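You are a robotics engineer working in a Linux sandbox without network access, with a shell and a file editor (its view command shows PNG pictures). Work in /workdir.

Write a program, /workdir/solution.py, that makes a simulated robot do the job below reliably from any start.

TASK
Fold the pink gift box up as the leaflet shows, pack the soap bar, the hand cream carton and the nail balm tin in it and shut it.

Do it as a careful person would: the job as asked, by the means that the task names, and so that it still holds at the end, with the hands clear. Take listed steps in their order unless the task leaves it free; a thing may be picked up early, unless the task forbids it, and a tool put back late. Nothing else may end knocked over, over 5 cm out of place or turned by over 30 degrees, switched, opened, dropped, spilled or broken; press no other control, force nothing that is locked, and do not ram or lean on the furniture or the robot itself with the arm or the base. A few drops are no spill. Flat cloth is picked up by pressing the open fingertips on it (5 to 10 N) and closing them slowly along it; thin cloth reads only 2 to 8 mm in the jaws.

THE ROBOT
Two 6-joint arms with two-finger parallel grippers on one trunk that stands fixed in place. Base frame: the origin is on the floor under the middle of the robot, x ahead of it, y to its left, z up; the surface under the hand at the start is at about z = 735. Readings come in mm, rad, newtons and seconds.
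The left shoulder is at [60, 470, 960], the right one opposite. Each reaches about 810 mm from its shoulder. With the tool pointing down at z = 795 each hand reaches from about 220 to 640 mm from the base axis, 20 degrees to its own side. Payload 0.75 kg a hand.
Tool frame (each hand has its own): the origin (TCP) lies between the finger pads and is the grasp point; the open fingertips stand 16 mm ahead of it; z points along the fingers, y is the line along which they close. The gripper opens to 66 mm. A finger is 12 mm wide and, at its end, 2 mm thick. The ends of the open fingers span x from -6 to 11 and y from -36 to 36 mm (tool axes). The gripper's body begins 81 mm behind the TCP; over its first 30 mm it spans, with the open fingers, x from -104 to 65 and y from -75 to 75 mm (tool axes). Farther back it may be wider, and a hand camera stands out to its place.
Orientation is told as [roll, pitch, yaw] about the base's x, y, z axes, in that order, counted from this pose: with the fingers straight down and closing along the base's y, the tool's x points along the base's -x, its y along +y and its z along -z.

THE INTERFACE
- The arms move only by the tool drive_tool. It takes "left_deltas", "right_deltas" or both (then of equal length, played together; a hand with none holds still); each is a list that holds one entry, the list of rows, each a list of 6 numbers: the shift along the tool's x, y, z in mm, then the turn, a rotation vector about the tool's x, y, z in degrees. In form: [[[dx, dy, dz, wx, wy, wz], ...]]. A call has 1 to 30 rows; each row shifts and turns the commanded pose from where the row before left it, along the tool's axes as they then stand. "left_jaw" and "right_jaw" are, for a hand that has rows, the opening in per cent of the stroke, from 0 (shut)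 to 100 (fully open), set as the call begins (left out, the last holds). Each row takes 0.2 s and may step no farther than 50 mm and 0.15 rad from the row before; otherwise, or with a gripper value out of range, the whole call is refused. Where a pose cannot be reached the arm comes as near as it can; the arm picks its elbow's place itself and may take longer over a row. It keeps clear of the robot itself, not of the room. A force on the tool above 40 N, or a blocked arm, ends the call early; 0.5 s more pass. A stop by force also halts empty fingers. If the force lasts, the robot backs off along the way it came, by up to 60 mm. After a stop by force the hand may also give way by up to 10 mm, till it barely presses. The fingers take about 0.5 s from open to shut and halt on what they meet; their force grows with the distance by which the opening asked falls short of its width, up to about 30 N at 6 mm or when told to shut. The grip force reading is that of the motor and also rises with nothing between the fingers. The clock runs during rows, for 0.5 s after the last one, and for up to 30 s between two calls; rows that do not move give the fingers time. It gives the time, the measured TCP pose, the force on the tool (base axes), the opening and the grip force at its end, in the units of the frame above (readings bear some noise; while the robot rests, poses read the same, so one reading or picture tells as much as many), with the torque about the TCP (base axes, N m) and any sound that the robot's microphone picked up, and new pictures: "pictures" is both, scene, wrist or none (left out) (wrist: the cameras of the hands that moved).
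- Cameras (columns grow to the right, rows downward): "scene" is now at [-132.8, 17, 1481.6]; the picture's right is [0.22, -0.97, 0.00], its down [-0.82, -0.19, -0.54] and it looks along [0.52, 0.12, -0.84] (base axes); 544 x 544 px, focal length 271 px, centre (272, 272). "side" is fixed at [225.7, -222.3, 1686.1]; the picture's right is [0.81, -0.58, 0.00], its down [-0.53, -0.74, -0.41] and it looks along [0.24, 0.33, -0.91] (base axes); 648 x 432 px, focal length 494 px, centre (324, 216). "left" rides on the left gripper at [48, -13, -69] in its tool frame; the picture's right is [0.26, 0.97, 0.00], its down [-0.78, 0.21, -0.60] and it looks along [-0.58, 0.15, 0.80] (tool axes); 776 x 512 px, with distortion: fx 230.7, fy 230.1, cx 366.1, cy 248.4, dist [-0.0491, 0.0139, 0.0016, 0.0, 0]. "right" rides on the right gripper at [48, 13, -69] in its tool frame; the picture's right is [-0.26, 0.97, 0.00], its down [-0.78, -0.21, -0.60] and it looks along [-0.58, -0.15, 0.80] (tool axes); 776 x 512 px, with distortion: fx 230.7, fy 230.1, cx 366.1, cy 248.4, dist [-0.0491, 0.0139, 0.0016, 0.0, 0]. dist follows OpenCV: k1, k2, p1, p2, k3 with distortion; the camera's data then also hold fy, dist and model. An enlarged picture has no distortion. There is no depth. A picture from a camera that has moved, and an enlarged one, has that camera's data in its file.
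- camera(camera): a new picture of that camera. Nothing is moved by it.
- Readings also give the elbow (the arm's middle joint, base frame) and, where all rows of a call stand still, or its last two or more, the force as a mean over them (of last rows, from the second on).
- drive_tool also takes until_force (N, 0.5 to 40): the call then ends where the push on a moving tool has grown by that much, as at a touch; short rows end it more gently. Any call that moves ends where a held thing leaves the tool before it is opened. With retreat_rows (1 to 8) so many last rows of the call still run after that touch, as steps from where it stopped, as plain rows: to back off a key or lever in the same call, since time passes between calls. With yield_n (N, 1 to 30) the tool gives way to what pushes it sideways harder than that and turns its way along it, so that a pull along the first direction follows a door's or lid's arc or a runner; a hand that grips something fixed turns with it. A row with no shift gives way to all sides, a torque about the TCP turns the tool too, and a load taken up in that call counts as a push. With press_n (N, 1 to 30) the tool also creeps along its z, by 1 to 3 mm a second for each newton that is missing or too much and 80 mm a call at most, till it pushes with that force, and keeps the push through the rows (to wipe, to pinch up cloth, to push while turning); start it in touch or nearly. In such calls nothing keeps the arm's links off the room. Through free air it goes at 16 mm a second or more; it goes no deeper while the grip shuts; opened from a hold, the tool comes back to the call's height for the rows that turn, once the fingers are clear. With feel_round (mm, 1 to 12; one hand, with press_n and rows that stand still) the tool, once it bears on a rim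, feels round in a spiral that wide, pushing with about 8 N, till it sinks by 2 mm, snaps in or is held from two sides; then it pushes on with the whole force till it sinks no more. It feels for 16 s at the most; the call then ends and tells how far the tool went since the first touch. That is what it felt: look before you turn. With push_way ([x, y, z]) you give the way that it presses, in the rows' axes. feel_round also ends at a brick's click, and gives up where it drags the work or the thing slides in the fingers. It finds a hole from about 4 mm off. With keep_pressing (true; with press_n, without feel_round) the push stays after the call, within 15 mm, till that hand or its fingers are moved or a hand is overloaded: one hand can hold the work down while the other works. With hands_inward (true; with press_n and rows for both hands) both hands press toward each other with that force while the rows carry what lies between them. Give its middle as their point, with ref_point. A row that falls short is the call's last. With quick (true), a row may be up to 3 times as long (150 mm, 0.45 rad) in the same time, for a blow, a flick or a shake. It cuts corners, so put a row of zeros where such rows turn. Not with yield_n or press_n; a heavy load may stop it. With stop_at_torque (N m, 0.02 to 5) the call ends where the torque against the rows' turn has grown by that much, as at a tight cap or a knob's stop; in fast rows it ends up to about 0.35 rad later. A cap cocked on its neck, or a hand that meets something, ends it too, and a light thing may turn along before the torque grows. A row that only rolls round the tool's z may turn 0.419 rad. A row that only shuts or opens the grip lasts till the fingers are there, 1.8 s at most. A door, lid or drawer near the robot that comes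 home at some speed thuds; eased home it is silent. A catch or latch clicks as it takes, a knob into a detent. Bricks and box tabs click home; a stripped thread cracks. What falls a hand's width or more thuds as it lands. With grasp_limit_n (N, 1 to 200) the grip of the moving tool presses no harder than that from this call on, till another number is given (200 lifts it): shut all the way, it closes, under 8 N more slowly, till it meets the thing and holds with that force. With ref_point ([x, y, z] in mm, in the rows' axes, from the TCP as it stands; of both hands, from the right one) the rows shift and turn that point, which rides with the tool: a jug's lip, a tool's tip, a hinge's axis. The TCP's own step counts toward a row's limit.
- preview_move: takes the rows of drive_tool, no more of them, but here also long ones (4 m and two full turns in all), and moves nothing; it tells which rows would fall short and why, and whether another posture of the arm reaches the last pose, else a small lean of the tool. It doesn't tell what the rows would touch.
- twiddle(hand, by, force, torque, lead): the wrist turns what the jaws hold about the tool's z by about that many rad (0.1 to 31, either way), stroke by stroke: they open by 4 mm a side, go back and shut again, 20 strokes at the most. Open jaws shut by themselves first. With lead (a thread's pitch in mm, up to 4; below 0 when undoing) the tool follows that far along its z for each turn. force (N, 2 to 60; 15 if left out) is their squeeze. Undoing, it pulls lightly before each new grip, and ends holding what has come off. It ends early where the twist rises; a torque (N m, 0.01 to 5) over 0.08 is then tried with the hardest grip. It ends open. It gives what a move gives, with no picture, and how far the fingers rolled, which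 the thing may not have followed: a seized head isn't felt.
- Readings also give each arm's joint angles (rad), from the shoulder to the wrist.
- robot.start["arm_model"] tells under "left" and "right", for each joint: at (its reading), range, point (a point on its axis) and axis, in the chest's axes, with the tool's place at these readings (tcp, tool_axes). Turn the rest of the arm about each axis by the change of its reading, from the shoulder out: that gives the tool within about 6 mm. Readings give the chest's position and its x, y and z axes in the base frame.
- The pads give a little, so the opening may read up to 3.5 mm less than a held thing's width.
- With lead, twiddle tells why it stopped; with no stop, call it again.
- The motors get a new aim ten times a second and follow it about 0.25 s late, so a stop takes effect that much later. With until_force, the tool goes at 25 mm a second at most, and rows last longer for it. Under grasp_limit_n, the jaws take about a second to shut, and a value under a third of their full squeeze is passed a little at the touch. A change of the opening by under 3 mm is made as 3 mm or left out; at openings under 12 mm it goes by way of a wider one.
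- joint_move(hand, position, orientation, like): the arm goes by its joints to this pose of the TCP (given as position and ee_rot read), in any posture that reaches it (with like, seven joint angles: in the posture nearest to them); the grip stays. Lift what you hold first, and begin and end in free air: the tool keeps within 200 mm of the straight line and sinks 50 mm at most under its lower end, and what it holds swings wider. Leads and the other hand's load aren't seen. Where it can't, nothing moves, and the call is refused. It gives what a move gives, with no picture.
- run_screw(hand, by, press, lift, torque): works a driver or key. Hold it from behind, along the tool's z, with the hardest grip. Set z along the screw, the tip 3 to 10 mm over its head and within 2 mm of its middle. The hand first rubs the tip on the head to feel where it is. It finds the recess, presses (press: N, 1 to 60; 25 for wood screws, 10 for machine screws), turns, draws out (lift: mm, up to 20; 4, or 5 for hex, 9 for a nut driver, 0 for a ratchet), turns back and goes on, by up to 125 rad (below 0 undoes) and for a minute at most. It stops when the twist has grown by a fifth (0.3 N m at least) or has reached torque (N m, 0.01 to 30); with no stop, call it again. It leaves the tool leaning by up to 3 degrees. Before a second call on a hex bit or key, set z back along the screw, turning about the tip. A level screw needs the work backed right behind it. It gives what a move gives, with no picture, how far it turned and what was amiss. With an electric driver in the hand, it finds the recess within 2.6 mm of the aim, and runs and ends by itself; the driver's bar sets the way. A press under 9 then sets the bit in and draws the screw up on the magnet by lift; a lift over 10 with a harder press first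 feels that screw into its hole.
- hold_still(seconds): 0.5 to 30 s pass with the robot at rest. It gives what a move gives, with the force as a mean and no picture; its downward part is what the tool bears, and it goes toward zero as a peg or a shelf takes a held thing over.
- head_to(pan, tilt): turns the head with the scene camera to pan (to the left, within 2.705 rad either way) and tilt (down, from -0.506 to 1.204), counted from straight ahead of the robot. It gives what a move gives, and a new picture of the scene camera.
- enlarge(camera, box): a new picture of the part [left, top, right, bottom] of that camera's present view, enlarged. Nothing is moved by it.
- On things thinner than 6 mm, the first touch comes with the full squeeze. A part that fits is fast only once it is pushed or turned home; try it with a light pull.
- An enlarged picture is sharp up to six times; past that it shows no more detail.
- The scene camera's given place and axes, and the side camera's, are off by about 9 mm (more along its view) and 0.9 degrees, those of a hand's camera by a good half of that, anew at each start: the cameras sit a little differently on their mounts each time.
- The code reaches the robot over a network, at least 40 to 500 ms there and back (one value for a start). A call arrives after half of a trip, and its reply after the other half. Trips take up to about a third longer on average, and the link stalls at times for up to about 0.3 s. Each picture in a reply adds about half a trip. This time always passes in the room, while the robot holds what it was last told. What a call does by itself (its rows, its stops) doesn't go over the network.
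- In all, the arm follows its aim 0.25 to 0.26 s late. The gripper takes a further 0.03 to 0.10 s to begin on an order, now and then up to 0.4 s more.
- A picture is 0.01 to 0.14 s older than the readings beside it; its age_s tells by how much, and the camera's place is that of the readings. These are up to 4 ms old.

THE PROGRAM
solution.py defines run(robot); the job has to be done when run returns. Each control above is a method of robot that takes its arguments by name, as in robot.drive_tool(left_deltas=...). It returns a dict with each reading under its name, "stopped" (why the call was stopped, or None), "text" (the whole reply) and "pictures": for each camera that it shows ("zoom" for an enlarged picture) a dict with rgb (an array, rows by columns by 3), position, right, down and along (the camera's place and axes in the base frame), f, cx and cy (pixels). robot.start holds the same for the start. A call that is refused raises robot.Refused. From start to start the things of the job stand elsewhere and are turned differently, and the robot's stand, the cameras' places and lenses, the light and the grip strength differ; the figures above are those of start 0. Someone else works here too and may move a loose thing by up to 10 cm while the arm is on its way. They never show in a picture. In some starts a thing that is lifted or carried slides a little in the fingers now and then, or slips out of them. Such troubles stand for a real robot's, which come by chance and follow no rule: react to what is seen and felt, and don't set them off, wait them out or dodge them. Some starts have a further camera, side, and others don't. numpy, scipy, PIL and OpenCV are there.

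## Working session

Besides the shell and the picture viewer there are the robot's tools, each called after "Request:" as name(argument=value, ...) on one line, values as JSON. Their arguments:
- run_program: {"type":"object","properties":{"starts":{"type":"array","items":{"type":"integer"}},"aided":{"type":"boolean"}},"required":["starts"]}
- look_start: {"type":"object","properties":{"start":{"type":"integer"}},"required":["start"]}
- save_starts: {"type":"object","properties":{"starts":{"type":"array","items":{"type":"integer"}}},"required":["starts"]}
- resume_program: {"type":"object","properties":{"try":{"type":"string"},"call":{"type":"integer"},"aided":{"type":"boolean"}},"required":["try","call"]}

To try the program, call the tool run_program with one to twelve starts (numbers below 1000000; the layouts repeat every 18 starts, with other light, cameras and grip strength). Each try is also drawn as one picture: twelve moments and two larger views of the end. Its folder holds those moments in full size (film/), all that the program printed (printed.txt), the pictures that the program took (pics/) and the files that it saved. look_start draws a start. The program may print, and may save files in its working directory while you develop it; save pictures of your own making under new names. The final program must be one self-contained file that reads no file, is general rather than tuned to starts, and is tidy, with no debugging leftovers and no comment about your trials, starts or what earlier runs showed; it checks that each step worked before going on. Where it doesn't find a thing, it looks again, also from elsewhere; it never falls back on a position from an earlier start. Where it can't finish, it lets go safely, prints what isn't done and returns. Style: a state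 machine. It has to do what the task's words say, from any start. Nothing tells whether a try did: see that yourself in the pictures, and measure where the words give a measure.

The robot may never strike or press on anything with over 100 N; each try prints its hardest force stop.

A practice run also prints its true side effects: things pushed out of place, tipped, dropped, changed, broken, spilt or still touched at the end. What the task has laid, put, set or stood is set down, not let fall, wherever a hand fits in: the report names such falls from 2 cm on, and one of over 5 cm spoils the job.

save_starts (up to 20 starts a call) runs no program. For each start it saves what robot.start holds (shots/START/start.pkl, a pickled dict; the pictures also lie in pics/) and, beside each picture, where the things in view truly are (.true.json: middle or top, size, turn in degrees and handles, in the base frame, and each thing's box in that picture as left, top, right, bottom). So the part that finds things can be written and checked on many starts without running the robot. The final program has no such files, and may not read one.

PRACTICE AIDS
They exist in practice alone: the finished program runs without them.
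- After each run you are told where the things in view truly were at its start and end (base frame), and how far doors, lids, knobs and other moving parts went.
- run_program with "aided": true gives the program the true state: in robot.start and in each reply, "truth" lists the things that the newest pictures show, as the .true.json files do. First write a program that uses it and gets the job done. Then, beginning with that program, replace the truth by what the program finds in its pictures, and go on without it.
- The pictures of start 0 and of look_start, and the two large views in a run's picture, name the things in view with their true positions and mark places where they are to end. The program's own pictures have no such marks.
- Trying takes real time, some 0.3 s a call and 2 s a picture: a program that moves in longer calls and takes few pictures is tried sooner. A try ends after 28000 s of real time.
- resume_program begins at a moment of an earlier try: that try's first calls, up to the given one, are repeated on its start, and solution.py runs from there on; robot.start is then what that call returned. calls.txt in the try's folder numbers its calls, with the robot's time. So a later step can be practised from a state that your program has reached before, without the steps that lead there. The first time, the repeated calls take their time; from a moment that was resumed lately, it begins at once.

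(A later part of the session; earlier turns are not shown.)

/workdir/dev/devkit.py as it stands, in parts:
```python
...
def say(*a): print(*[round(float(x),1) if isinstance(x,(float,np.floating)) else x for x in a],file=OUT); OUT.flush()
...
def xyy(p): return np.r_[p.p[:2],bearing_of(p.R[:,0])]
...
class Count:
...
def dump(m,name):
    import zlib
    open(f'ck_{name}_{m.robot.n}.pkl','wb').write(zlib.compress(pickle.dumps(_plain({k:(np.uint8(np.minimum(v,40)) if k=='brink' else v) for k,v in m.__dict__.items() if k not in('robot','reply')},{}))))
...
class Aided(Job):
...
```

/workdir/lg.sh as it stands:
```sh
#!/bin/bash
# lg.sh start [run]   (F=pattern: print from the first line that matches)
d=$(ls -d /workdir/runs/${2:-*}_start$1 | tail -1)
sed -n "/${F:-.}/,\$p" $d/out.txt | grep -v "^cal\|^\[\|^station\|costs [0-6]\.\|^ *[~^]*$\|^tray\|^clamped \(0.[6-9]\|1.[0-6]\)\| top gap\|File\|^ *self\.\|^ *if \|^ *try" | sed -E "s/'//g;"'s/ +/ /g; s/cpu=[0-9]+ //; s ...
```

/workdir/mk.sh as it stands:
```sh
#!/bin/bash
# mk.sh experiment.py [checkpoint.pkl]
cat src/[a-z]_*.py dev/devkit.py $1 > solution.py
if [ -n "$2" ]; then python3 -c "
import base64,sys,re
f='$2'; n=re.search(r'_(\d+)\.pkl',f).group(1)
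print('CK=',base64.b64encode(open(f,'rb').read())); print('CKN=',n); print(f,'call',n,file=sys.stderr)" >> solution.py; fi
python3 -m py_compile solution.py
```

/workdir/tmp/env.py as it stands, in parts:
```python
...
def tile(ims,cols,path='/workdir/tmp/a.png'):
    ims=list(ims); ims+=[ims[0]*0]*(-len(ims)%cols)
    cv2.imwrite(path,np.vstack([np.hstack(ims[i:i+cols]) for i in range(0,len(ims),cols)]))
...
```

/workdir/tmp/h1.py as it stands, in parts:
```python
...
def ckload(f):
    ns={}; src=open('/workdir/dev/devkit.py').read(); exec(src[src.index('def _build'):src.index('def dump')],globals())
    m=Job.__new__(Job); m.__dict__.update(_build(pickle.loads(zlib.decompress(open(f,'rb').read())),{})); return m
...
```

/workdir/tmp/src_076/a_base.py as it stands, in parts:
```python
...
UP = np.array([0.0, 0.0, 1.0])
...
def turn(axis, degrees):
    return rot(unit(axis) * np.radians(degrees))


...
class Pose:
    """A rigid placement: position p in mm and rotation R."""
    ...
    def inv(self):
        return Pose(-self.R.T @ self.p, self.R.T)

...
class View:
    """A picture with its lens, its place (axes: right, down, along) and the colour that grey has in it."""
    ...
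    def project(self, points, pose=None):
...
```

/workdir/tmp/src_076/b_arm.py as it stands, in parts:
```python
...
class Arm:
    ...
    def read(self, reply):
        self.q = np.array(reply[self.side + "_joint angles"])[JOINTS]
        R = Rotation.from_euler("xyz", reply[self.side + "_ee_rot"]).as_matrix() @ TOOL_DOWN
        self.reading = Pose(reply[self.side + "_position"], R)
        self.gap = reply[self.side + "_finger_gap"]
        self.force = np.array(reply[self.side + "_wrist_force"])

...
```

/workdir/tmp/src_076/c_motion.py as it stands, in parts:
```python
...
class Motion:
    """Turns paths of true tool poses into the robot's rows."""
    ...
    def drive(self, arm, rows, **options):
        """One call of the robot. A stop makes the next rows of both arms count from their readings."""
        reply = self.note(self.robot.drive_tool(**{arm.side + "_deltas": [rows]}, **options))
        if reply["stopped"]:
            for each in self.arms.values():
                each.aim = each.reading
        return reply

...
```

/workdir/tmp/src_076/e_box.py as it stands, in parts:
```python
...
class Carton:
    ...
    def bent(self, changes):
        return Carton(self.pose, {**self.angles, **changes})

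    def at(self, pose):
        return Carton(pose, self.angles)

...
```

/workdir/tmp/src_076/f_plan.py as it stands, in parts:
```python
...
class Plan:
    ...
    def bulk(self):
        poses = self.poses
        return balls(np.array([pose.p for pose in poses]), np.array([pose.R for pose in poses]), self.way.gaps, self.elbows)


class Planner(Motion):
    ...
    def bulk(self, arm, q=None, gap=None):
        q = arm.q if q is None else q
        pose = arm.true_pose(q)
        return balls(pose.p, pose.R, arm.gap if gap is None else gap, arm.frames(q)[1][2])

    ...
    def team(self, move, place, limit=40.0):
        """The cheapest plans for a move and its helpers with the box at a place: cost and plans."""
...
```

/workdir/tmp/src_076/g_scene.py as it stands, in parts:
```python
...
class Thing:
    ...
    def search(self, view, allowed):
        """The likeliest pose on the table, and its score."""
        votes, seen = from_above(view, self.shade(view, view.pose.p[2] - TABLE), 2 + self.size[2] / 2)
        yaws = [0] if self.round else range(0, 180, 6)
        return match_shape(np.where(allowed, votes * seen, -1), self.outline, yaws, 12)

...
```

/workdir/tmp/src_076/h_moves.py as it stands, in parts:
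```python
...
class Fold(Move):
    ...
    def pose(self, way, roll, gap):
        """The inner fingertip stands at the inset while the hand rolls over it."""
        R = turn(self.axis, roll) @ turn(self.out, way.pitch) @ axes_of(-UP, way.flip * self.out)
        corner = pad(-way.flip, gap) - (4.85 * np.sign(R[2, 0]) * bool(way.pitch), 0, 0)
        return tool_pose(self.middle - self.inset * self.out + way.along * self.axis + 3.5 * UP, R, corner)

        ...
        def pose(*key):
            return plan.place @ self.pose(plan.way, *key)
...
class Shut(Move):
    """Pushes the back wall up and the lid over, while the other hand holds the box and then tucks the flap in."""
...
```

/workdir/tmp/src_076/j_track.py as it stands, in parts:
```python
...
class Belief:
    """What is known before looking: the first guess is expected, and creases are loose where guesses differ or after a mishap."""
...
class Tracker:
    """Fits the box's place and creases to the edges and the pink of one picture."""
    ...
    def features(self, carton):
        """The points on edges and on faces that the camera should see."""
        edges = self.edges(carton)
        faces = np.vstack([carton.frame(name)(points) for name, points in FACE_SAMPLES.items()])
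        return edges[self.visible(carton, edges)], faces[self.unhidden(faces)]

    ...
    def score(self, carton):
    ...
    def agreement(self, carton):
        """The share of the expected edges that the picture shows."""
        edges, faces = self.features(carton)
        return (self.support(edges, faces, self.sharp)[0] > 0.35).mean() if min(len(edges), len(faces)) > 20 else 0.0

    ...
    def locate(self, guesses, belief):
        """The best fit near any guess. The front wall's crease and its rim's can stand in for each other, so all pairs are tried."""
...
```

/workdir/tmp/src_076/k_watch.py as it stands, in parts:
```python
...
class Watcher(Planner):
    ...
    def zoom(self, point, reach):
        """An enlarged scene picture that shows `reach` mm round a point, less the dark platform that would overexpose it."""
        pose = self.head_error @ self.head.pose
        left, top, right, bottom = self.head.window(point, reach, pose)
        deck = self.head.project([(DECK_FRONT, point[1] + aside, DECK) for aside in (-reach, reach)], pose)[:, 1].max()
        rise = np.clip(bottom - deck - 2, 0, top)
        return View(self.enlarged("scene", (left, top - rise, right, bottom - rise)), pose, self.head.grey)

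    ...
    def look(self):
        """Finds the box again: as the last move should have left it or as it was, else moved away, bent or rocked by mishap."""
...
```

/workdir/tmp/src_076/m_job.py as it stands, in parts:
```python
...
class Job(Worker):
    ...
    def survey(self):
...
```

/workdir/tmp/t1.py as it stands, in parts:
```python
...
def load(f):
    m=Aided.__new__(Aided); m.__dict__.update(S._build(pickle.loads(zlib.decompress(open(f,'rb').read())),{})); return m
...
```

View /workdir/tmp/a.png

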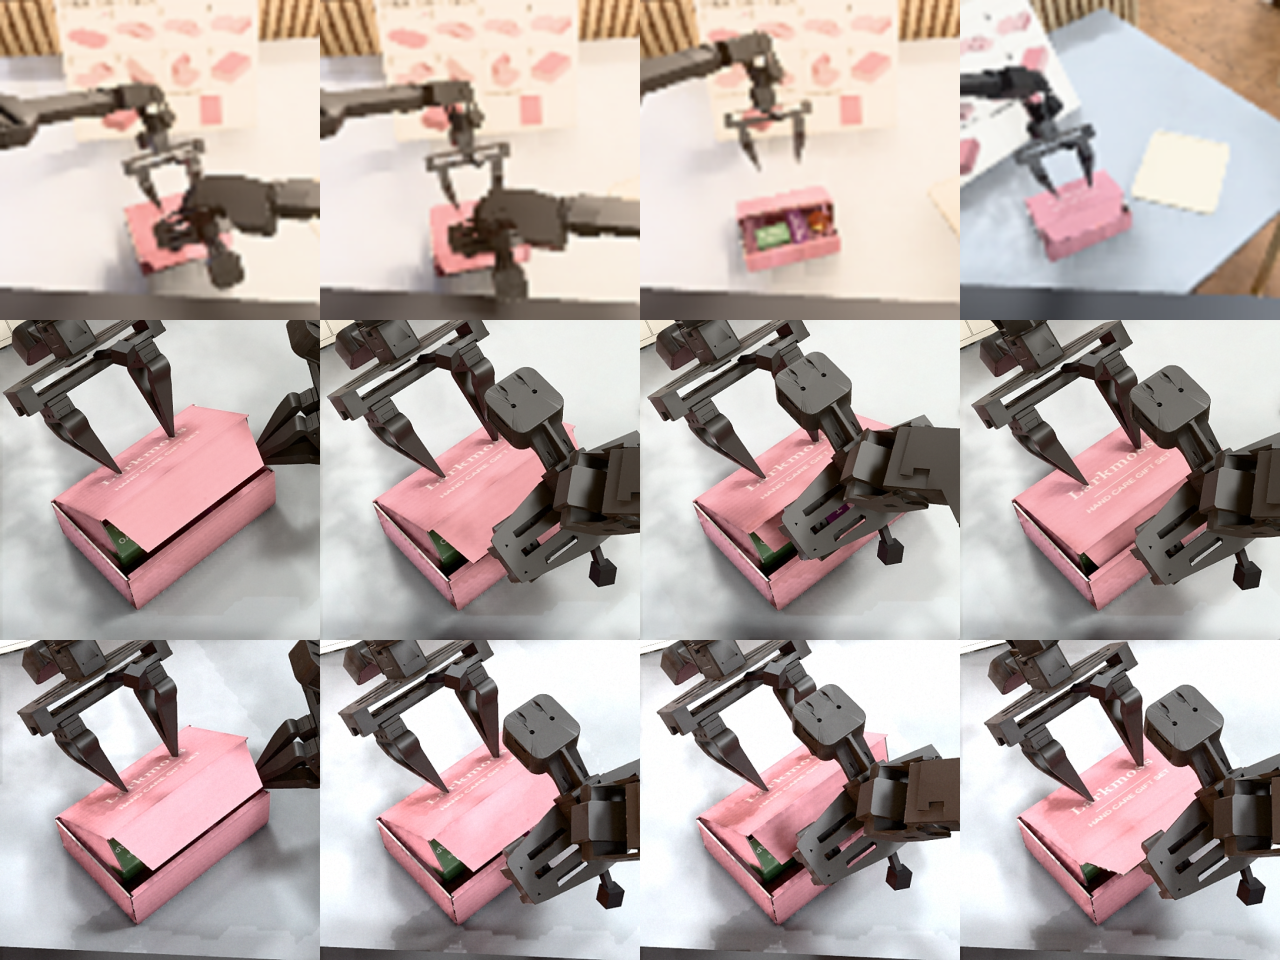

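```bash
cd /workdir && sed -n 1,30p src/h_moves.py; sed -n 44,125p src/h_moves.py; sed -n '/    def read/,$p' src/b_arm.py | grep -v '^$' | head -90; sed -n '/    def travel/,$p' src/f_plan.py
```

```text
# ---------------------------------------------------------------- folding moves
# A move is worked out in the box frame, from a carton that lies at the origin.

X_AXIS, Y_AXIS = vec(1, 0, 0), vec(0, 1, 0)
NO_PUSH = np.zeros(3)
FLIPS = (1, -1)
DWELL = 8.0
LOCKED = dict.fromkeys(("left", "right", "front", "rim", "inner", "left front ear", "right front ear"), 90)
FULL_GRIP = 200
SKIN = Solid(finger_corners(1, 0, 60)).edge_points(1.5)
SHUT_SKIN = np.vstack([SKIN, SKIN * (1, -1, 1)])


def side_of(name):
    return -1 if "left" in name else 1


def drawn_back(pose, distance):
    return pose.shifted(-distance * pose.R[:, 2])


def clamp(box, name, spot, inward, pitch, flip):
    """The tool pose with a fingertip on each face of a panel, pointing along `inward` turned by the pitch."""
    frame = box.frame(name)
    normal = frame.R[:, 2]
    return tool_pose(frame(vec(*spot, 0)), turn(normal, pitch) @ axes_of(frame.R @ inward, flip * normal))



class Pin(Move):
    """Bears on the box with shut fingers, clear of all that stands up in the given stages."""

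    def __init__(self, ways, stages, force):
        points = np.vstack([stage.everything for stage in stages])
        points = points[np.unique(np.round(points / 3), axis=0, return_index=True)[1]]
        super().__init__("hold the box down", ways, [Stage(points[points[:, 2] > CARD + 2])] * 2)
        self.force = force

    @staticmethod
    def way(touch, effort):
        return Way([drawn_back(touch, 25).shifted(8 * UP), touch.shifted(5 * UP)], 0, effort, touch=touch)

    @classmethod
    @lru_cache(None)
    def ways_to(cls, xs, ys, on_wall=False, effort=0.0):
        """Ways to set the fingertips on a flat panel, or the fingers' flank on a side wall."""
        ways = []
        for lean, azimuth, yaw in product((0, 15, 27, 38, 48, 60), range(0, 360, 30), range(0, 360, 45)):
            R = axes_of(pointing(azimuth, lean), pointing(yaw))
            skin = (SHUT_SKIN - TIP) @ R.T
            for x in xs:
                if -np.sign(x) * R[0, 2] > 0.5 if on_wall else lean < 50 and (lean or not azimuth):
                    flank = skin[np.abs(12 - np.sign(x) * skin[:, 0]) < 1.2] if on_wall else skin
                    tip = vec(x, 0, HEIGHT + 1 if on_wall else CARD) - flank[flank[:, 2].argmin()]
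                    ways += [cls.way(tool_pose(tip + y * Y_AXIS, R), effort + (lean / (70 if on_wall else 40)) ** 2)
                             for y in ys]
        return ways

    @classmethod
    def behind(cls, stages):
        xs = (-65, -30, 30, 65)
        return cls(cls.ways_to(xs, (30, 85)) + cls.ways_to(xs, (150,), effort=3), stages, 11)

    def perform(self, job, plan):
        job.approach(plan)
        arm, touch = plan.arm, plan.place @ plan.way.touch
        job.move(arm, touch.shifted(7 * UP), free=True)
        if touch(TIP)[2] > TABLE + 20:
            job.settle(arm, touch.shifted(4 * UP), 0.9)
        job.move(arm, touch.shifted(0.5 * UP), speed=2, rest=0)
        job.press(arm, self.force)

    def release(self, job, plan):
        job.move(plan.arm, plan.poses[1], speed=3, push=NO_PUSH, rest=0)
        job.move(plan.arm, plan.poses[0])


class Fold(Move):
    """Lifts a flat panel or bends it over: one fingertip bears inside the crease while the other draws the edge in."""

    POISE, SLACK, ROLL = 1.0, 14, 35  # the hand's roll at rest, once a lifted panel has sprung back, and at most
    LIFTED, PUSH = 39, 13

    def __init__(self, box, name, top, inset):
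        parent, point, axis, outline = PANELS[name]
        self.axis = vec(*axis, 0)
        self.out = cross(UP, self.axis)
        corners = np.c_[outline, np.zeros(len(outline))]
        widths = (corners - vec(*point, 0)) @ self.out
        self.width = widths.max()
        self.middle = corners[widths > self.width - 0.5].mean(0) - self.width * self.out
        self.name, self.angle, self.top = name, max(0, box.angles[name]), top
        self.pinch = 4 + np.ptp(corners @ self.axis) / 35
        self.straddle = min(inset, FULL_GAP - 4.5 - self.width * cosd(self.angle - 3))
        if self.angle < self.LIFTED:
            self.inset = self.straddle = min(self.straddle, 14)
            keys = [(self.angle, self.POISE, 66), (self.angle + 22, self.ROLL / 2, 60), (45, self.ROLL, 66),
                    (80, self.ROLL, 26)]
        else:
            self.inset = inset
            keys = [(self.angle, self.POISE, 66), (self.angle, self.last_roll(), 66), (top, self.last_roll(), 10)]
        keys, ways = keys[:1] + keys, []
        for along, pitch, flip in product((0,) if "wing" in name else (-30, 0, 30), range(-36, 37, 12), FLIPS):
            way = Way([None] * len(keys), [key[2] for key in keys], (pitch / 20) ** 2 + (along / 40) ** 2,
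                      along=along, pitch=pitch, flip=flip)
            way.poses = [self.pose(way, roll, gap) for _, roll, gap in keys]
            way.poses[0] = way.poses[0].shifted(58 * UP + (self.inset - self.straddle) * self.out)
            ways.append(way)
        touch = (parent, name, name + " front ear", name + " back ear")
        super().__init__("fold the " + name, ways, [Stage.of(box.bent({name: key[0]}), touch) for key in keys])
    def read(self, reply):
        self.q = np.array(reply[self.side + "_joint angles"])[JOINTS]
        R = Rotation.from_euler("xyz", reply[self.side + "_ee_rot"]).as_matrix() @ TOOL_DOWN
        self.reading = Pose(reply[self.side + "_position"], R)
        self.gap = reply[self.side + "_finger_gap"]
        self.force = np.array(reply[self.side + "_wrist_force"])
    def come_to_rest(self):
        """Forgets the last move. `aim` is the commanded pose, from which the next rows count."""
        self.aim = self.reading
        self.q_goal = self.q.copy()
        self.heading = np.zeros(6)
        self.push = np.zeros(3)
    def frames(self, q):
        R, t = np.eye(3), np.zeros(3)
        pivots, axes = np.empty((6, 3)), np.empty((6, 3))
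        for i in range(6):
            pivots[i], axes[i] = R @ self.pivots[i] + t, R @ self.axes[i]
            step = rot(self.axes[i] * (q[i] - self.zero[i]))
            t = t + R @ (self.pivots[i] - step @ self.pivots[i])
            R = R @ step
        return Pose(t, R) @ self.tool, pivots, axes
    def jacobian(self, q):
        pose, pivots, axes = self.frames(q)
        return pose, np.vstack([np.cross(axes, pose.p - pivots).T, axes.T])
    def true_pose(self, q=None, errors=None):
        """Where the tool is at these joint readings, after offsets, sag and the stand's shift."""
        q = self.q if q is None else q
        errors = self.errors if errors is None else errors
        pose, pivots, axes = self.frames(q)
        weight_at = pivots[5] * 0.9 + 0.1 * pose.p
        levers = np.cross(weight_at - pivots[1:5], -UP)
        sag = (levers * axes[1:5]).sum(1) / vec(150, 150, 50, 50)
        pose = self.frames(q + errors[:6] + np.r_[0, errors[12:16] * sag, 0])[0]
        stand = rot(errors[9:12])
        return Pose(self.pivots[1] + errors[6:9] + stand @ (pose.p - self.pivots[1]), stand @ pose.R)
    def camera_pose(self, q=None, errors=None):
        errors = self.errors if errors is None else errors
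        return self.true_pose(q, errors) @ self.mount.nudged(errors[16:])
    def solve(self, goal, q, true=True):
        """Joint readings for a pose, and by how many mm they miss it."""
        weights = vec(1, 1, 1, 200, 200, 200)
        q = np.array(q, float)
        for _ in range(40):
            pose, J = self.jacobian(q)
            miss = (self.true_pose(q) if true else pose).twist_to(goal) * weights
            if np.abs(miss).max() < 0.03:
                break
            J = J * weights[:, None]
            step = np.linalg.solve(J.T @ J + 4 * np.eye(6), J.T @ miss)
            q = np.clip(q + step * min(1, 0.4 / np.abs(step).max()), self.limits[:, 0], self.limits[:, 1])
        return q, np.linalg.norm(miss)
    def postures(self, p, R):
        """Closed form for many true poses: readings for both bends of the wrist, the wrist's distance, the elbow."""
        upper, fore = self.pivots[2] - self.pivots[1], self.pivots[4] - self.pivots[2]
        a, b = np.linalg.norm(upper), np.linalg.norm(fore)
        ahead0 = unit((upper + fore) * (1, 1, 0))
        bearing0 = np.arctan2(ahead0[1], ahead0[0])
        upper0, fore0 = np.arctan2(upper[2], upper @ ahead0), np.arctan2(fore[2], fore @ ahead0)
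        stand = rot(self.errors[9:12])
        R = stand.T @ R
        d = (p - self.pivots[1] - self.errors[6:9]) @ stand - np.linalg.norm(self.tool.p - self.pivots[4]) * R[..., 2]
        span = np.linalg.norm(d, axis=-1)
        bearing, rise = np.arctan2(d[..., 1], d[..., 0]), np.arcsin(d[..., 2] / span)
        upper = rise + np.arccos(np.clip((a * a + span ** 2 - b * b) / (2 * a * span), -1, 1))
        fore = rise - np.arccos(np.clip((b * b + span ** 2 - a * a) / (2 * b * span), -1, 1))
        def forearm(bearing, rise):
            ahead = np.stack([np.cos(bearing) * np.cos(rise), np.sin(bearing) * np.cos(rise), np.sin(rise)], -1)
            left = np.stack([-np.sin(bearing), np.cos(bearing), 0 * bearing], -1)
            return np.stack([ahead, left, np.cross(ahead, left)], -2)
        straight = forearm(bearing0, fore0) @ self.frames(np.r_[self.zero[:3], 0, 0, 0])[0].R
        M = forearm(bearing, fore) @ R @ straight.T
        q = np.stack([self.zero[0] - self.sign * (bearing - bearing0), self.zero[1] - (upper - upper0),
                      self.zero[2] - (fore - upper) + (fore0 - upper0),
                      -self.sign * np.arctan2(M[..., 1, 0], -M[..., 2, 0]), np.arccos(np.clip(M[..., 0, 0], -1, 1)),
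                      -self.sign * np.arctan2(M[..., 0, 1], M[..., 0, 2])], -1)
        q = np.stack([q, q * vec(1, 1, 1, 1, -1, 1) + vec(0, 0, 0, np.pi, 0, np.pi)]) - self.errors[:6]
        elbow = self.pivots[1] + a * forearm(bearing, upper)[..., 0, :]
        return (q + np.pi) % (2 * np.pi) - np.pi, span, elbow
    def aims(self, path, pushes):
        """Poses to command, which lead the path by the friction lag and press with the given forces."""
        aims = []
        for q, push in zip(path, pushes):
            moving = np.abs(q - self.q_goal) > 0.0008
            self.heading = np.where(moving, np.sign(q - self.q_goal), self.heading)
            self.q_goal = np.where(moving, q, self.q_goal)
            pose, J = self.jacobian(q)
            lag = FRICTION_LAG * vec(1, 0.034 * np.linalg.norm((pose(WRIST) - self.pivots[1])[:2]) / 13, 1, 1, 1, 1)
            if push[2] < -9 and self.heading[1] * J[2, 1] > 0:
                push = push - SHOULDER_FRICTION * UP
            torque = J[:3].T @ push + J[3:].T @ cross(pose.R @ TIP, push)
    def travel(self, arm, q, gap=None, load=()):
        path, lack = self.route(arm, q, gap, load)
        if lack > 3:
            raise Trouble(f"the {arm.side} hand finds no free way")
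        self.glide(arm, path, gap)

    def glide(self, arm, path, gap=None):
        """Follows a joint path, starting and ending gently."""
        path = np.vstack([arm.q_goal, path])
        way = np.r_[0, np.cumsum(np.abs(np.diff(path, axis=0) * JOINT_PACE).max(1) + 1e-9)]
        count = int(way[-1] / 0.085) + 3
        marks = way[-1] * (0.5 - 0.5 * np.cos(np.pi * np.arange(1, count + 1) / count))
        rows = np.stack([np.interp(marks, way, joint) for joint in path.T], 1)
        self.play(arm, rows, np.zeros(3), gap, free=True)

    @staticmethod
    def parked(arm):
        q = arm.postures(vec(330, arm.sign * 420, 1000), TOOL_DOWN)[0][0]
        return np.r_[q[:5], np.clip(arm.q_goal[5], -1.5, 1.5)]

    def park(self, *arms):
        """Takes hands out of the way and out of the pictures, first the one that has the freer way."""
        busy = [arm for arm in arms if np.abs(self.parked(arm) - arm.q_goal)[:3].max() > 0.1]
        if len(busy) > 1 and self.route(busy[0], self.parked(busy[0]))[1] > self.route(busy[1], self.parked(busy[1]))[1]:
            busy.reverse()
        for arm in busy:
            self.travel(arm, self.parked(arm))
            if np.linalg.norm(arm.reading.twist_to(arm.aim)[3:]) > 0.035:  # a free hand never lags this far behind its command
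                arm.aim, arm.droop = arm.reading, np.zeros(6)
```

```bash
cd /workdir && cat src/i_pack.py; sed -n '/^class Way/,/^class Planner/p' src/f_plan.py | grep -v '^$' | head -60; cat mk2.sh
```

```text
# ---------------------------------------------------------------- packing moves

GRASP_HEIGHT = 9.5
GENTLE_GRIP = 6
FLOOR_SPACE = np.array([(-73, -46), (73, 52)])  # what the lid's wings and flap leave free


def grasp_pose(pitch):
    return tool_pose(GRASP_HEIGHT * UP, turn(Y_AXIS, pitch) @ TOOL_DOWN)


def inside_points(box, packed):
    """Points on the box's walls and on the gifts in it."""
    return np.vstack([box.points(PANELS.keys() - {"floor"})] + [solid.edge_points(5) for solid in packed])


class Pick(Move):
    """Takes a gift by its two long faces; it is worked out in the gift's frame."""

    def __init__(self, gift, side, shunned):
        self.gift, ways = gift, []
        yaws = product(range(0, 360, 15), [0]) if gift.round else product((0, 180), range(-24, 25, 8))
        for (yaw, twist), pitch, roll in product(yaws, range(-52, 53, 4), (-10, -5, 0, 5, 10)):
            pose = pivot(GRASP_HEIGHT * UP, UP, yaw + twist) @ pivot(GRASP_HEIGHT * UP, X_AXIS, roll) @ grasp_pose(pitch)
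            hover = pose.shifted((HEIGHT + 18) * UP) if gift.seat else drawn_back(pose, 25).shifted(28 * UP)
            ways.append(Way([hover, pose], gift.size[1] + (10 if gift.seat else 20),
                            (pitch / 25) ** 2 + (twist / (3 if gift.seat else 9)) ** 2 + (roll / 7) ** 2, pitch=pitch))
        super().__init__("pick up the " + gift.name, ways, [Stage(gift.pose.inv()(shunned))] * 2, sides=[side])
        self.meets = ("tray", gift.name)

    def perform(self, job, plan):
        arm, gift = plan.arm, self.gift
        job.travel(arm, plan.path[0], plan.way.gaps[0])
        view = job.peer(arm, gift.pose(10 * UP), gift.size[0] / 2 + 28)
        if not job.measure(gift, view, gift.pose) or np.linalg.norm(gift.pose(30 * X_AXIS) - plan.place(30 * X_AXIS)) > 16:
            raise Trouble(f"the {gift.name} is no longer where it was")
        plan.place = gift.pose
        hover, grasp = plan.poses
        above = grasp.nudged(0.4 * grasp.twist_to(hover))
        job.move(arm, hover, above, speed=10, free=True)
        job.settle(arm, above, tries=2)
        job.move(arm, grasp, speed=5)
        job.move(arm, jaw=0, rest=9, grasp_limit_n=GENTLE_GRIP)
        job.probe(arm, "gripped")
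        gift.seen, gift.fallen = False, True
        if abs(arm.gap - gift.size[1]) > 11:
            raise Trouble(f"the {gift.name} isn't between the jaws")
        arm.laden, gift.seat = True, None
        job.fixtures.pop(gift.name, None)
        job.move(arm, grasp.shifted(12 * UP), speed=4)
        job.move(arm, hover, speed=8)

    @staticmethod
    def set_down(job, plan):
        """Lowers a gift from a plan's first pose to its second, lets it go and rises again."""
        arm, gift, (hover, seat) = plan.arm, plan.move.gift, plan.poses
        job.move(arm, hover, seat.shifted(26 * UP), speed=8)
        job.settle(arm, seat.shifted(26 * UP), tries=2)
        job.move(arm, seat.shifted(-0.5 * UP), speed=3)
        job.probe(arm, "seated")
        arm.laden, gift.fallen = False, arm.gap < gift.size[1] - 12
        job.move(arm, jaw=plan.way.gaps[1], rest=4)
        job.move(arm, seat.shifted(20 * UP), speed=5, rest=0)
        job.move(arm, hover, speed=12, grasp_limit_n=FULL_GRIP)


class Place(Move):
    """Sets a gift down on the box's floor. If it hangs askew, the floor turns it level between the fingertips."""

    def __init__(self, box, gift, pick, packed):
        self.gift, ways = gift, []
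        rim = panel_points(gift.outline) + GRASP_HEIGHT * UP
        pitches = [pitch for pitch in range(-32, 33, 8) if abs(pitch - pick.way.pitch) <= 32]
        for x, y, yaw in product(range(-54, 55, 2), (-22, -10, 2, 14, 26), range(0, 360, 90)):
            seat = Pose((x, y, CARD), turn(UP, yaw))
            spot = seat(rim)
            if (np.clip(spot[:, :2], *FLOOR_SPACE) == spot[:, :2]).all() and all(other.distance(spot) > 2.5 for other in packed):
                astray = ((abs(x) - gift.slot[0]) / 2) ** 2 + ((y - 2) / 25) ** 2 + 9 * (yaw % 180 != gift.slot[1])
                for pitch in pitches:
                    tilt, pose = abs(pitch - pick.way.pitch), seat @ grasp_pose(pitch)
                    ways.append(Way([pose.shifted((HEIGHT + 16 + gift.size[0] / 2 * sind(tilt)) * UP), pose], gift.size[1] + 8,
                                    12 * astray / (astray + 8) + (tilt / 20) ** 2, seat=seat))
        if not ways:
            raise Trouble(f"the box has no room for the {gift.name}")
        super().__init__("pack the " + gift.name, ways, [Stage(inside_points(box, packed))] * 2, sides=[pick.arm.side])
        self.pick, self.outcomes = pick, [box]

    def perform(self, job, plan):
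        arm, gift, held = plan.arm, self.gift, grasp_pose(self.pick.way.pitch).inv()
        load = held(Solid(gift.corners).edge_points(12))
        try:
            self.pick.move.perform(job, self.pick)
            job.approach(plan, load)
            seat = plan.place @ plan.way.seat
            plan.place = plan.place.shifted(job.grip_offset(arm, gift, held) * seat.R[:, 0])
            Pick.set_down(job, plan)
            job.record(gift, seat)
        finally:
            arm.laden = arm.laden and arm.gap > gift.size[1] - 12
            if arm.laden:
                job.move(arm, arm.true_pose().shifted(max(0, TABLE + 100 - arm.true_pose()(TIP)[2]) * UP), speed=8)
                job.travel(arm, self.pick.path[0], None, load)
                Pick.set_down(job, self.pick)
class Way:
    """One way to do a move: for each stage a tool pose in the box frame and a gap of the jaws."""
    def __init__(self, poses, gaps, effort=0.0, **details):
        self.poses, self.gaps, self.effort = poses, np.broadcast_to(gaps, len(poses)), effort
        self.__dict__.update(details)
class Move:
    """Something for a hand to do. Helpers are moves of the other hand, each with the stages it goes along with."""
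    def __init__(self, what, ways, stages, helpers=(), sides=SIDES):
        self.what, self.ways, self.stages, self.helpers, self.sides = what, ways, stages, helpers, sides
        self.p = np.array([[pose.p for pose in way.poses] for way in ways])
        self.R = np.array([[pose.R for pose in way.poses] for way in ways])
        self.gaps, self.efforts = np.array([way.gaps for way in ways]), np.array([way.effort for way in ways])
        self.swept = swept([stage.everything for stage in stages])
        self.meets, self.rooms, self.in_sight = (), {}, True
    def room(self, way):
        """A way's least spare room from the box and the table; the fingers may come closer than the rest."""
        if way not in self.rooms:
            self.rooms[way] = min(min(pose(BODY_POINTS)[:, 2].min() - 6, stage.room(pose, gap))
                                  for pose, gap, stage in zip(way.poses, way.gaps, self.stages))
        return self.rooms[way]
class Plan:
    """A way of a move, taken by one arm with the box at a given place."""
    def __init__(self, arm, move, way, place, path, elbows, cost):
        self.arm, self.move, self.way, self.place, self.path, self.elbows, self.cost = arm, move, way, place, path, elbows, cost
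        self.tightness = None
    @property
    def poses(self):
        return [self.place @ pose for pose in self.way.poses]
    @cached_property
    def bulk(self):
        poses = self.poses
        return balls(np.array([pose.p for pose in poses]), np.array([pose.R for pose in poses]), self.way.gaps, self.elbows)
class Planner(Motion):
#!/bin/bash
# mk2.sh experiment.py ck1 ck2 ...
cat src/[a-z]_*.py dev/devkit.py $1 > solution.py; shift
python3 - "$@" >> solution.py <<'PY'
import base64,sys,re
print('CKS=',[(base64.b64encode(open(f,'rb').read()),int(re.search(r'_(\d+)\.pkl',f).group(1)),re.search(r'ck_(.*)_\d+\.pkl',f).group(1)) for f in sys.argv[1:]])
PY
python3 -m py_compile solution.py
```

```bash
cd /workdir && cat > tmp/x14.py <<'E'
from h1 import *
import json,pickle
Motion.say=lambda *a:None
def picview(f,j):
    d=json.load(open(f[:-4]+'.json')); d['rgb']=cv2.imread(f)[...,::-1].copy(); v=View(d)
    return View(d,j.head_error@v.pose,j.head.grey)
if __name__=='__main__':
  out=[]
  for d in sorted(glob.glob('/workdir/runs/07[01]_start*')):
    txt=open(d+'/out.txt').read(); n=re.findall(r'(\d+) t=.* shut the lid',txt)
    if not n: continue
    j=ckload(d+f'/ck_shut_lid_{n[0]}.pkl'); m=Shut(j.box); c,ps=j.team(m,j.carton.pose)
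    hv=[f for f in sorted(glob.glob(d+'/hover_*.pkl')) if int(f[-8:-4])>int(n[0])]
    pics=sorted(glob.glob(d+'/pics/*zoom.png'),key=lambda f:int(f.split('/')[-1].split('_')[0]))
    pics=[f for f in pics if int(f.split('/')[-1].split('_')[0])>int(n[0])][:60]
    sums={cv2.imread(f)[::8,::8].sum():f for f in pics}
    for tag in('ajar','ready','in','off'):
        s=sorted(glob.glob(d+f'/snap_*_{tag}.png'))[0]; f=sums[cv2.imread(s)[::8,::8].sum()]
        l=re.search(rf'^ +{tag} bac=(\d+) lid=(\d+) (?:fla=(-?\d+))?.*?\[(.*?)\]',txt,re.M)
        b=[ps[0].bulk[9 if tag!='off' else 11],dict(ajar=ps[2].bulk[1],ready=ps[1].bulk[1],off=ps[1].bulk[-1]).get(tag,ps[1].bulk[-2])]
        out.append(dict(ck=d+f'/ck_shut_lid_{n[0]}.pkl',f=f,tag=tag,ang=[int(x or 0) for x in l.groups()[:3]],shift=np.array(l[4].split(),float),bulk=b))
  pickle.dump(out,open('/workdir/tmp/ajar.pkl','wb')); print(len(out))
E
cat > tmp/x15.py <<'E'
from x14 import *
import time
for tag in sys.argv[1:]:
  for e in pickle.load(open('/workdir/tmp/ajar.pkl','rb')):
    if e['tag']!=tag: continue
    j=ckload(e['ck']); t0=time.time(); t=Tracker(picview(e['f'],j),e['bulk'])
    g=j.carton.bent({'back':90,'lid':57,'left back ear':90,'right back ear':90}|{'in':{'flap':110},'off':{'lid':77,'flap':98}}.get(tag,{}))
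    gs=[g]+([g.bent({'lid':70,'flap':f}) for f in(75,0)] if tag=='off' else [])
    b=t.locate(gs,Belief(gs,False))
    a=b.angles; print(tag,e['ck'][23:25],len(t.features(b)[0]),'%.2f'%t.agreement(b),e['ang'],'est %.0f %.0f %.0f'%(a['back'],a['lid'],a['flap']),'| sum err %.0f %.0f'%(a['back']+a['lid']-sum(e['ang'][:2]),a['back']+a['lid']+a['flap']-sum(e['ang'])),xyy(j.carton.pose.inv()@b.pose)-e['shift'],'%.1fs'%(time.time()-t0))
E
cd tmp; time python3 x14.py; python3 x15.py ajar off
```

```text
Traceback (most recent call last):
  File "/workdir/tmp/x14.py", line 18, in <module>
    s=sorted(glob.glob(d+f'/snap_*_{tag}.png'))[0]; f=sums[cv2.imread(s)[::8,::8].sum()]
                                                      ~~~~^^^^^^^^^^^^^^^^^^^^^^^^^^^^^^
KeyError: np.uint64(2244240)

real	0m9.299s
user	0m9.168s
sys	0m0.281s
Traceback (most recent call last):
  File "/workdir/tmp/x15.py", line 4, in <module>
    for e in pickle.load(open('/workdir/tmp/ajar.pkl','rb')):
                         ~~~~^^^^^^^^^^^^^^^^^^^^^^^^^^^^^^
FileNotFoundError: [Errno 2] No such file or directory: '/workdir/tmp/ajar.pkl'
```

```bash
cd /workdir && ls runs/070_start67/pics | wc -l; ls runs/070_start67/pics | sort -n | tail -8 | tr '\n' ' '; ls runs/070_start67/snap*; ls runs/071_start87/pics | sort -n | tail -12 | tr '\n' ' '; ls runs/071_start87/snap*; grep -n "def window" -A8 src/a_base.py
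```

```text
498
1275_zoom.json 1275_zoom.png 1276_zoom.json 1276_zoom.png 1277_zoom.json 1277_zoom.png 1278_zoom.json 1278_zoom.png runs/070_start67/snap_1176_ajar.png
runs/070_start67/snap_1183_ready.png
runs/070_start67/snap_1191_in.png
runs/070_start67/snap_1194_off.png
1199_zoom.json 1199_zoom.png 1204_zoom.json 1204_zoom.png 1207_zoom.json 1207_zoom.png 1214_zoom.json 1214_zoom.png 1217_zoom.json 1217_zoom.png 1226_zoom.json 1226_zoom.png runs/071_start87/snap_1101_ajar.png
runs/071_start87/snap_1107_ready.png
runs/071_start87/snap_1113_in.png
runs/071_start87/snap_1116_off.png
runs/071_start87/snap_1131_ajar.png
runs/071_start87/snap_1134_ready.png
runs/071_start87/snap_1141_in.png
runs/071_start87/snap_1144_off.png
152:    def window(self, point, reach, pose):
153-        """The part of the picture that shows `reach` mm round a point."""
154-        size = np.array(self.size)
155-        half = size / size[1] * np.clip(reach * self.focal[0] / max(1, (point - pose.p) @ pose.R[:, 2]), 40, size[1] / 2)
156-        middle = np.clip(self.project(point, pose), half, size - half)
157-        return np.r_[middle - half, middle + half]
158-
159-    @staticmethod
160-    def sample(image, uv):
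```

```bash
cd /workdir && F="shut the lid left" W=150 ./lg.sh 87 071; cd tmp; sed -i 's/\[:60\]/[-40:]/' x14.py; time python3 x14.py; python3 x15.py ajar off
```

```text
 1085 shut lid left 1.1 [0 211 71] [0 -0.3]
 1085 tuck flap in right 1.2 [0 -88 83] [0 0.6]
 1085 pin right 2.2 [75 -40 60] [-0.8 0.4]
 ajar bac=90 lid=55 fla=69 lw=95 rw=96 [-0.6 -1.7 0.4] [76.8 -38 57.5]
 ready bac=90 lid=60 fla=69 lw=95 rw=96 [0.3 -3.2 0.1] [2.6 -88 80.7]
 in bac=90 lid=62 fla=115 lw=94 rw=96 [-0 -3.3 -0.1] [1.4 -50.6 69.1]
 off bac=89 lid=76 fla=98 lw=95 rw=96 [-0.1 -3.7 -0.2] [-1.6 -95.9 91.1]
 -> [-1.6 -4.2 -0.5] 0.84 bac=86 lid=79 fla=107 lw=98 |fla=11 lbe=-4
 1125 shut lid left 0.6 [0 30 69] [0 -0.6]
 1125 tuck flap in right 1.4 [0 -77 72] [0 0.6]
 ajar bac=87 lid=79 fla=95 lw=95 rw=96 [0.1 -6.1 -1.6] [382 -447.1 249.8]
 ready bac=87 lid=79 fla=95 lw=98 rw=96 [0.4 -6.2 -1.5] [0.8 -76.6 70.8]
 in bac=86 lid=68 fla=104 lw=98 rw=96 [1.6 -2.2 -0.4] [-0.2 -52.1 67.9]
 off bac=88 lid=82 fla=95 lw=95 rw=95 [0.2 1.4 -0.4] [-0 -96.3 90.8]
 -> [1 1.8 -0.5] 0.82 lid=95 fla=90 lw=105 |lw=11
END 1153 2494.2 185.8
76
ajar 67 392 0.72 [90, 56, 68] est 90 56 66 | sum err 0 -2 [0.3 4.6 0. ] 0.7s
ajar 70 358 0.62 [90, 54, 66] est 90 57 60 | sum err 3 -3 [ 1.4 10.4  1.2] 0.7s
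ajar 71 353 0.56 [90, 55, 68] est 90 58 66 | sum err 3 1 [-0.5  8.6  1.3] 0.7s
ajar 72 317 0.79 [90, 59, 68] est 90 59 68 | sum err 0 0 [0.7 2.6 0.1] 0.7s
ajar 73 370 0.60 [90, 54, 66] est 90 57 59 | sum err 3 -4 [0.9 7.2 0.5] 0.7s
ajar 74 301 0.80 [90, 61, 68] est 90 60 67 | sum err -1 -2 [ 1.6  2.1 -0.2] 0.7s
ajar 75 314 0.76 [90, 59, 64] est 90 59 64 | sum err -0 -0 [ 0.3  1.7 -0.3] 0.7s
ajar 76 353 0.78 [90, 56, 67] est 90 57 71 | sum err 0 4 [ 1.1  1.7 -0.1] 0.7s
ajar 78 283 0.77 [90, 58, 64] est 89 59 65 | sum err 0 1 [1.  2.7 0.3] 0.7s
ajar 80 396 0.67 [90, 56, 68] est 90 56 63 | sum err -1 -5 [ 0.2  1.6 -0.4] 0.7s
ajar 82 319 0.80 [90, 57, 66] est 90 57 65 | sum err 0 -1 [ 0.4  1.7 -0.6] 0.7s
ajar 83 291 0.64 [90, 56, 67] est 90 57 67 | sum err 1 1 [2.2 4.2 0.9] 0.6s
ajar 84 327 0.87 [90, 57, 68] est 90 57 70 | sum err 0 2 [-1.5  4.5  0.4] 0.7s
ajar 86 272 0.89 [90, 63, 69] est 90 63 69 | sum err -1 -1 [-1.5  1.3 -0.1] 0.6s
ajar 87 412 0.71 [90, 55, 69] est 90 55 70 | sum err 0 1 [ 0.6  1.3 -0.2] 0.7s
ajar 89 358 0.62 [90, 55, 70] est 90 58 63 | sum err 3 -4 [-0.   9.5  1.2] 0.7s
ajar 91 368 0.67 [90, 55, 68] est 90 58 63 | sum err 3 -3 [1.4 9.7 1.3] 0.7s
ajar 95 309 0.74 [90, 58, 67] est 90 58 66 | sum err -0 -1 [1.  3.8 0.2] 0.6s
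ajar 97 370 0.60 [90, 55, 65] est 90 58 62 | sum err 3 -0 [0.  7.4 0.5] 0.7s
off 67 158 0.73 [90, 73, 100] est 89 74 98 | sum err -0 -2 [ 0.2  3.7 -0.6] 2.6s
off 70 194 0.76 [90, 72, 100] est 89 73 97 | sum err -0 -3 [ 1.2  2.8 -0. ] 2.6s
off 71 180 0.76 [89, 75, 99] est 90 74 98 | sum err -0 -1 [ 0.1  3.7 -0.3] 2.6s
off 72 177 0.71 [90, 76, 99] est 90 77 98 | sum err 1 -0 [0.6 2.8 0. ] 2.6s
off 73 206 0.83 [90, 70, 2] est 90 69 3 | sum err -1 0 [ 0.7  2.1 -0. ] 2.3s
off 74 218 0.79 [90, 78, 98] est 90 78 111 | sum err 0 13 [1.7 2.  0.1] 2.5s
off 75 205 0.73 [90, 73, 100] est 90 73 90 | sum err -1 -11 [ 0.3  1.5 -0.3] 2.6s
off 76 193 0.80 [90, 76, 100] est 90 76 97 | sum err 0 -3 [ 1.   3.2 -0.2] 2.4s
off 78 191 0.79 [88, 80, 96] est 89 78 98 | sum err -1 1 [0.3 4.6 0. ] 2.5s
off 80 189 0.86 [90, 76, 99] est 89 77 98 | sum err -0 -1 [ 0.4  1.5 -0. ] 2.5s
off 82 226 0.77 [89, 79, 97] est 90 77 98 | sum err -1 -0 [ 0.3  3.4 -0.3] 2.6s
off 83 305 0.73 [88, 78, 97] est 86 80 104 | sum err 0 7 [2.5 2.2 0.7] 2.7s
off 84 182 0.86 [90, 75, 99] est 90 74 98 | sum err -1 -2 [-1.8  6.   0.2] 2.3s
off 86 209 0.89 [90, 82, 96] est 89 83 109 | sum err -0 12 [-1.2  1.  -0. ] 2.4s
off 87 209 0.85 [89, 76, 98] est 90 75 98 | sum err -0 -0 [0.4 3.9 0.1] 2.4s
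off 89 185 0.82 [87, 79, 96] est 89 77 98 | sum err -1 1 [-0.2  4.9  0.5] 2.5s
off 91 201 0.80 [90, 70, -2] est 90 69 3 | sum err -2 4 [0.9 3.3 0.3] 2.4s
off 95 205 0.82 [89, 79, 97] est 89 79 109 | sum err -0 11 [0.7 3.6 0.2] 2.5s
off 97 213 0.89 [89, 75, 99] est 90 74 98 | sum err -0 -1 [-0.3  3.5  0.1] 2.4s
real	0m11.457s
user	0m12.846s
sys	0m0.168s
```

```bash
cd /workdir/tmp && cat > x16.py <<'E'
from x14 import *
ims=[]
for e in pickle.load(open('/workdir/tmp/ajar.pkl','rb')):
    if e['tag']!='ajar' or e['ck'][23:25] not in('89',): continue
    j=ckload(e['ck']); v=picview(e['f'],j); t=Tracker(v,e['bulk'])
    g=j.carton.bent({'back':90,'lid':57,'left back ear':90,'right back ear':90})
    b=t.locate([g],Belief([g],False))
    tr=g.bent(dict(zip(('back','lid','flap'),e['ang']))).at(j.carton.pose@Pose((*e['shift'][:2],0),turn(UP,e['shift'][2])))
    for c in(tr,b):
        im=cv2.resize(v.rgb[...,::-1],None,fx=1.17,fy=1.17).copy()
        for p in v.project(t.features(c)[0][:,0]): cv2.circle(im,tuple(np.int32(p*1.17)),1,(0,160,0),-1)
        ims.append(im); print(t.score(c),t.agreement(c))
tile(ims,2)
E
python3 x16.py; sed -n '/^class Carton/,$p' ../src/e_box.py | head -50
```

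```text
35.822215708331406 0.3670886075949367
68.47644406774367 0.6229050279329609
class Carton:
    """The box: its place and the angle of each crease, from 0 (flat) to 90 degrees (folded).

    The floor's angle is that by which the box is rocked back onto its lid."""

    def __init__(self, pose, angles=None):
        self.pose = pose
        self.angles = dict(angles or dict.fromkeys(PANELS, 0.0))
        self.frames = {None: pose @ Pose(UP * CARD / 2)}

    def bent(self, changes):
        return Carton(self.pose, {**self.angles, **changes})

    def at(self, pose):
        return Carton(pose, self.angles)

    def frame(self, name):
        """Takes a panel's points of the flat blank to where they are now."""
        if name not in self.frames:
            parent, point, axis, _ = PANELS[name]
            self.frames[name] = self.frame(parent) @ pivot(vec(*point, 0), vec(*axis, 0), self.angles[name])
        return self.frames[name]

    def points(self, names=PANELS):
        return np.vstack([self.frame(name)(PANEL_POINTS[name]) for name in names])

    def unhidden(self, points, eye):
        """Which points no panel hides from an eye."""
        seen = np.ones(len(points), bool)
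        for name, sides in PANEL_EDGES.items():
            back = self.frame(name).inv()
            local, source = back(points), back(eye)
            hits = local[:, :2] + (source - local)[:, :2] * (local[:, 2:] / (local[:, 2:] - source[2]))
            seen &= (local[:, 2] * np.sign(source[2]) > -0.5) | (hits @ sides[:, :2].T + sides[:, 2] > 1.5).any(1)
        return seen


def fit_flat(view, box, radii):
    """The camera's pose from the flat blank's outline: pose, weight matrix, number of edge points met."""
    flat, directions = outline_samples(OUTLINE)
    points = box(np.c_[flat, np.full(len(flat), CARD)])
    onward = points + np.c_[directions, np.zeros(len(flat))] @ box.R.T
    x = np.zeros(6)
    for radius in radii:
        pose = view.pose.nudged(x)
        uv = view.project(points, pose)
        normals = unit(view.project(onward, pose) - uv + 1e-9)[:, ::-1] * (-1, 1)
        offsets = np.arange(-radius - 4, radius + 4.1, 0.5)
        lines = uv[:, None] + offsets[:, None] * normals[:, None]
        pink, light = view.sample(view.pink, lines), view.sample(view.light, lines)
```

View /workdir/tmp/a.png

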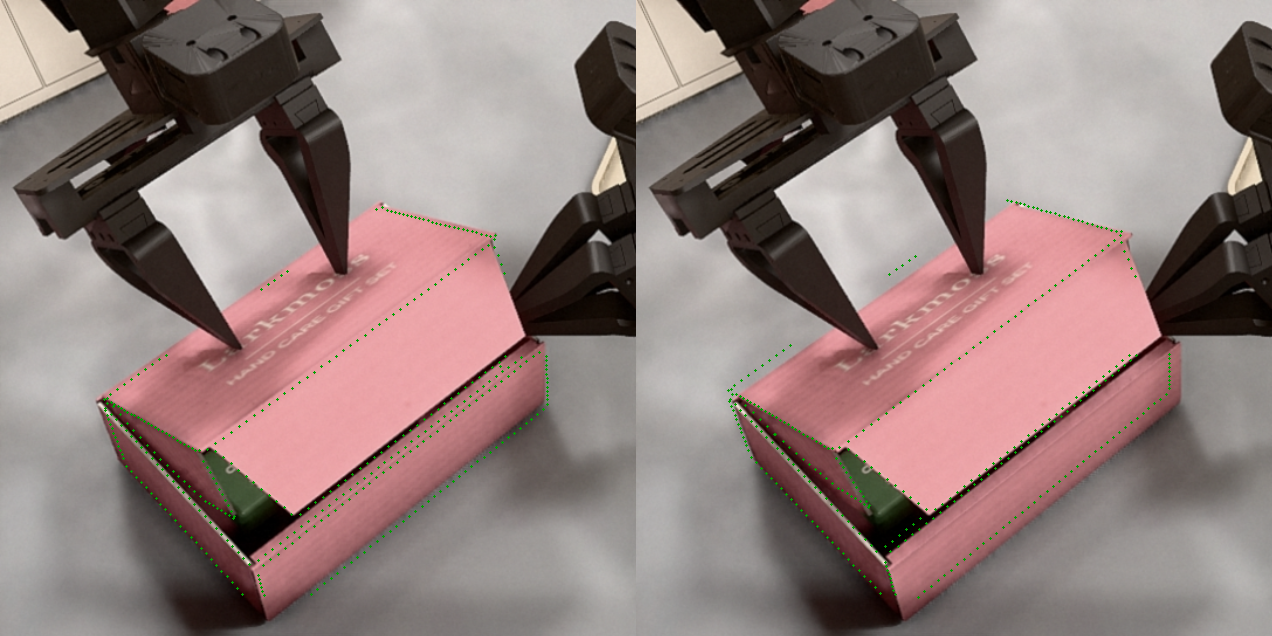

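```bash
cd /workdir && cat > dev/e8.py <<'E'
def run(robot):
    j=Aided(Count(robot)); j.survey(); j.look(); dump(j,'surveyed')
    arm=j.arms['left']
    r=j.drive(arm,[[0,0,-4,0,0,0]]*3+[[0,0,4,0,0,0]]*5+[[4,0,0,0,0,0]]*3,until_force=0.5); say(r['stopped'],r['text'][:300])
E
./mk.sh dev/e8.py
```

```text
(no output)
```

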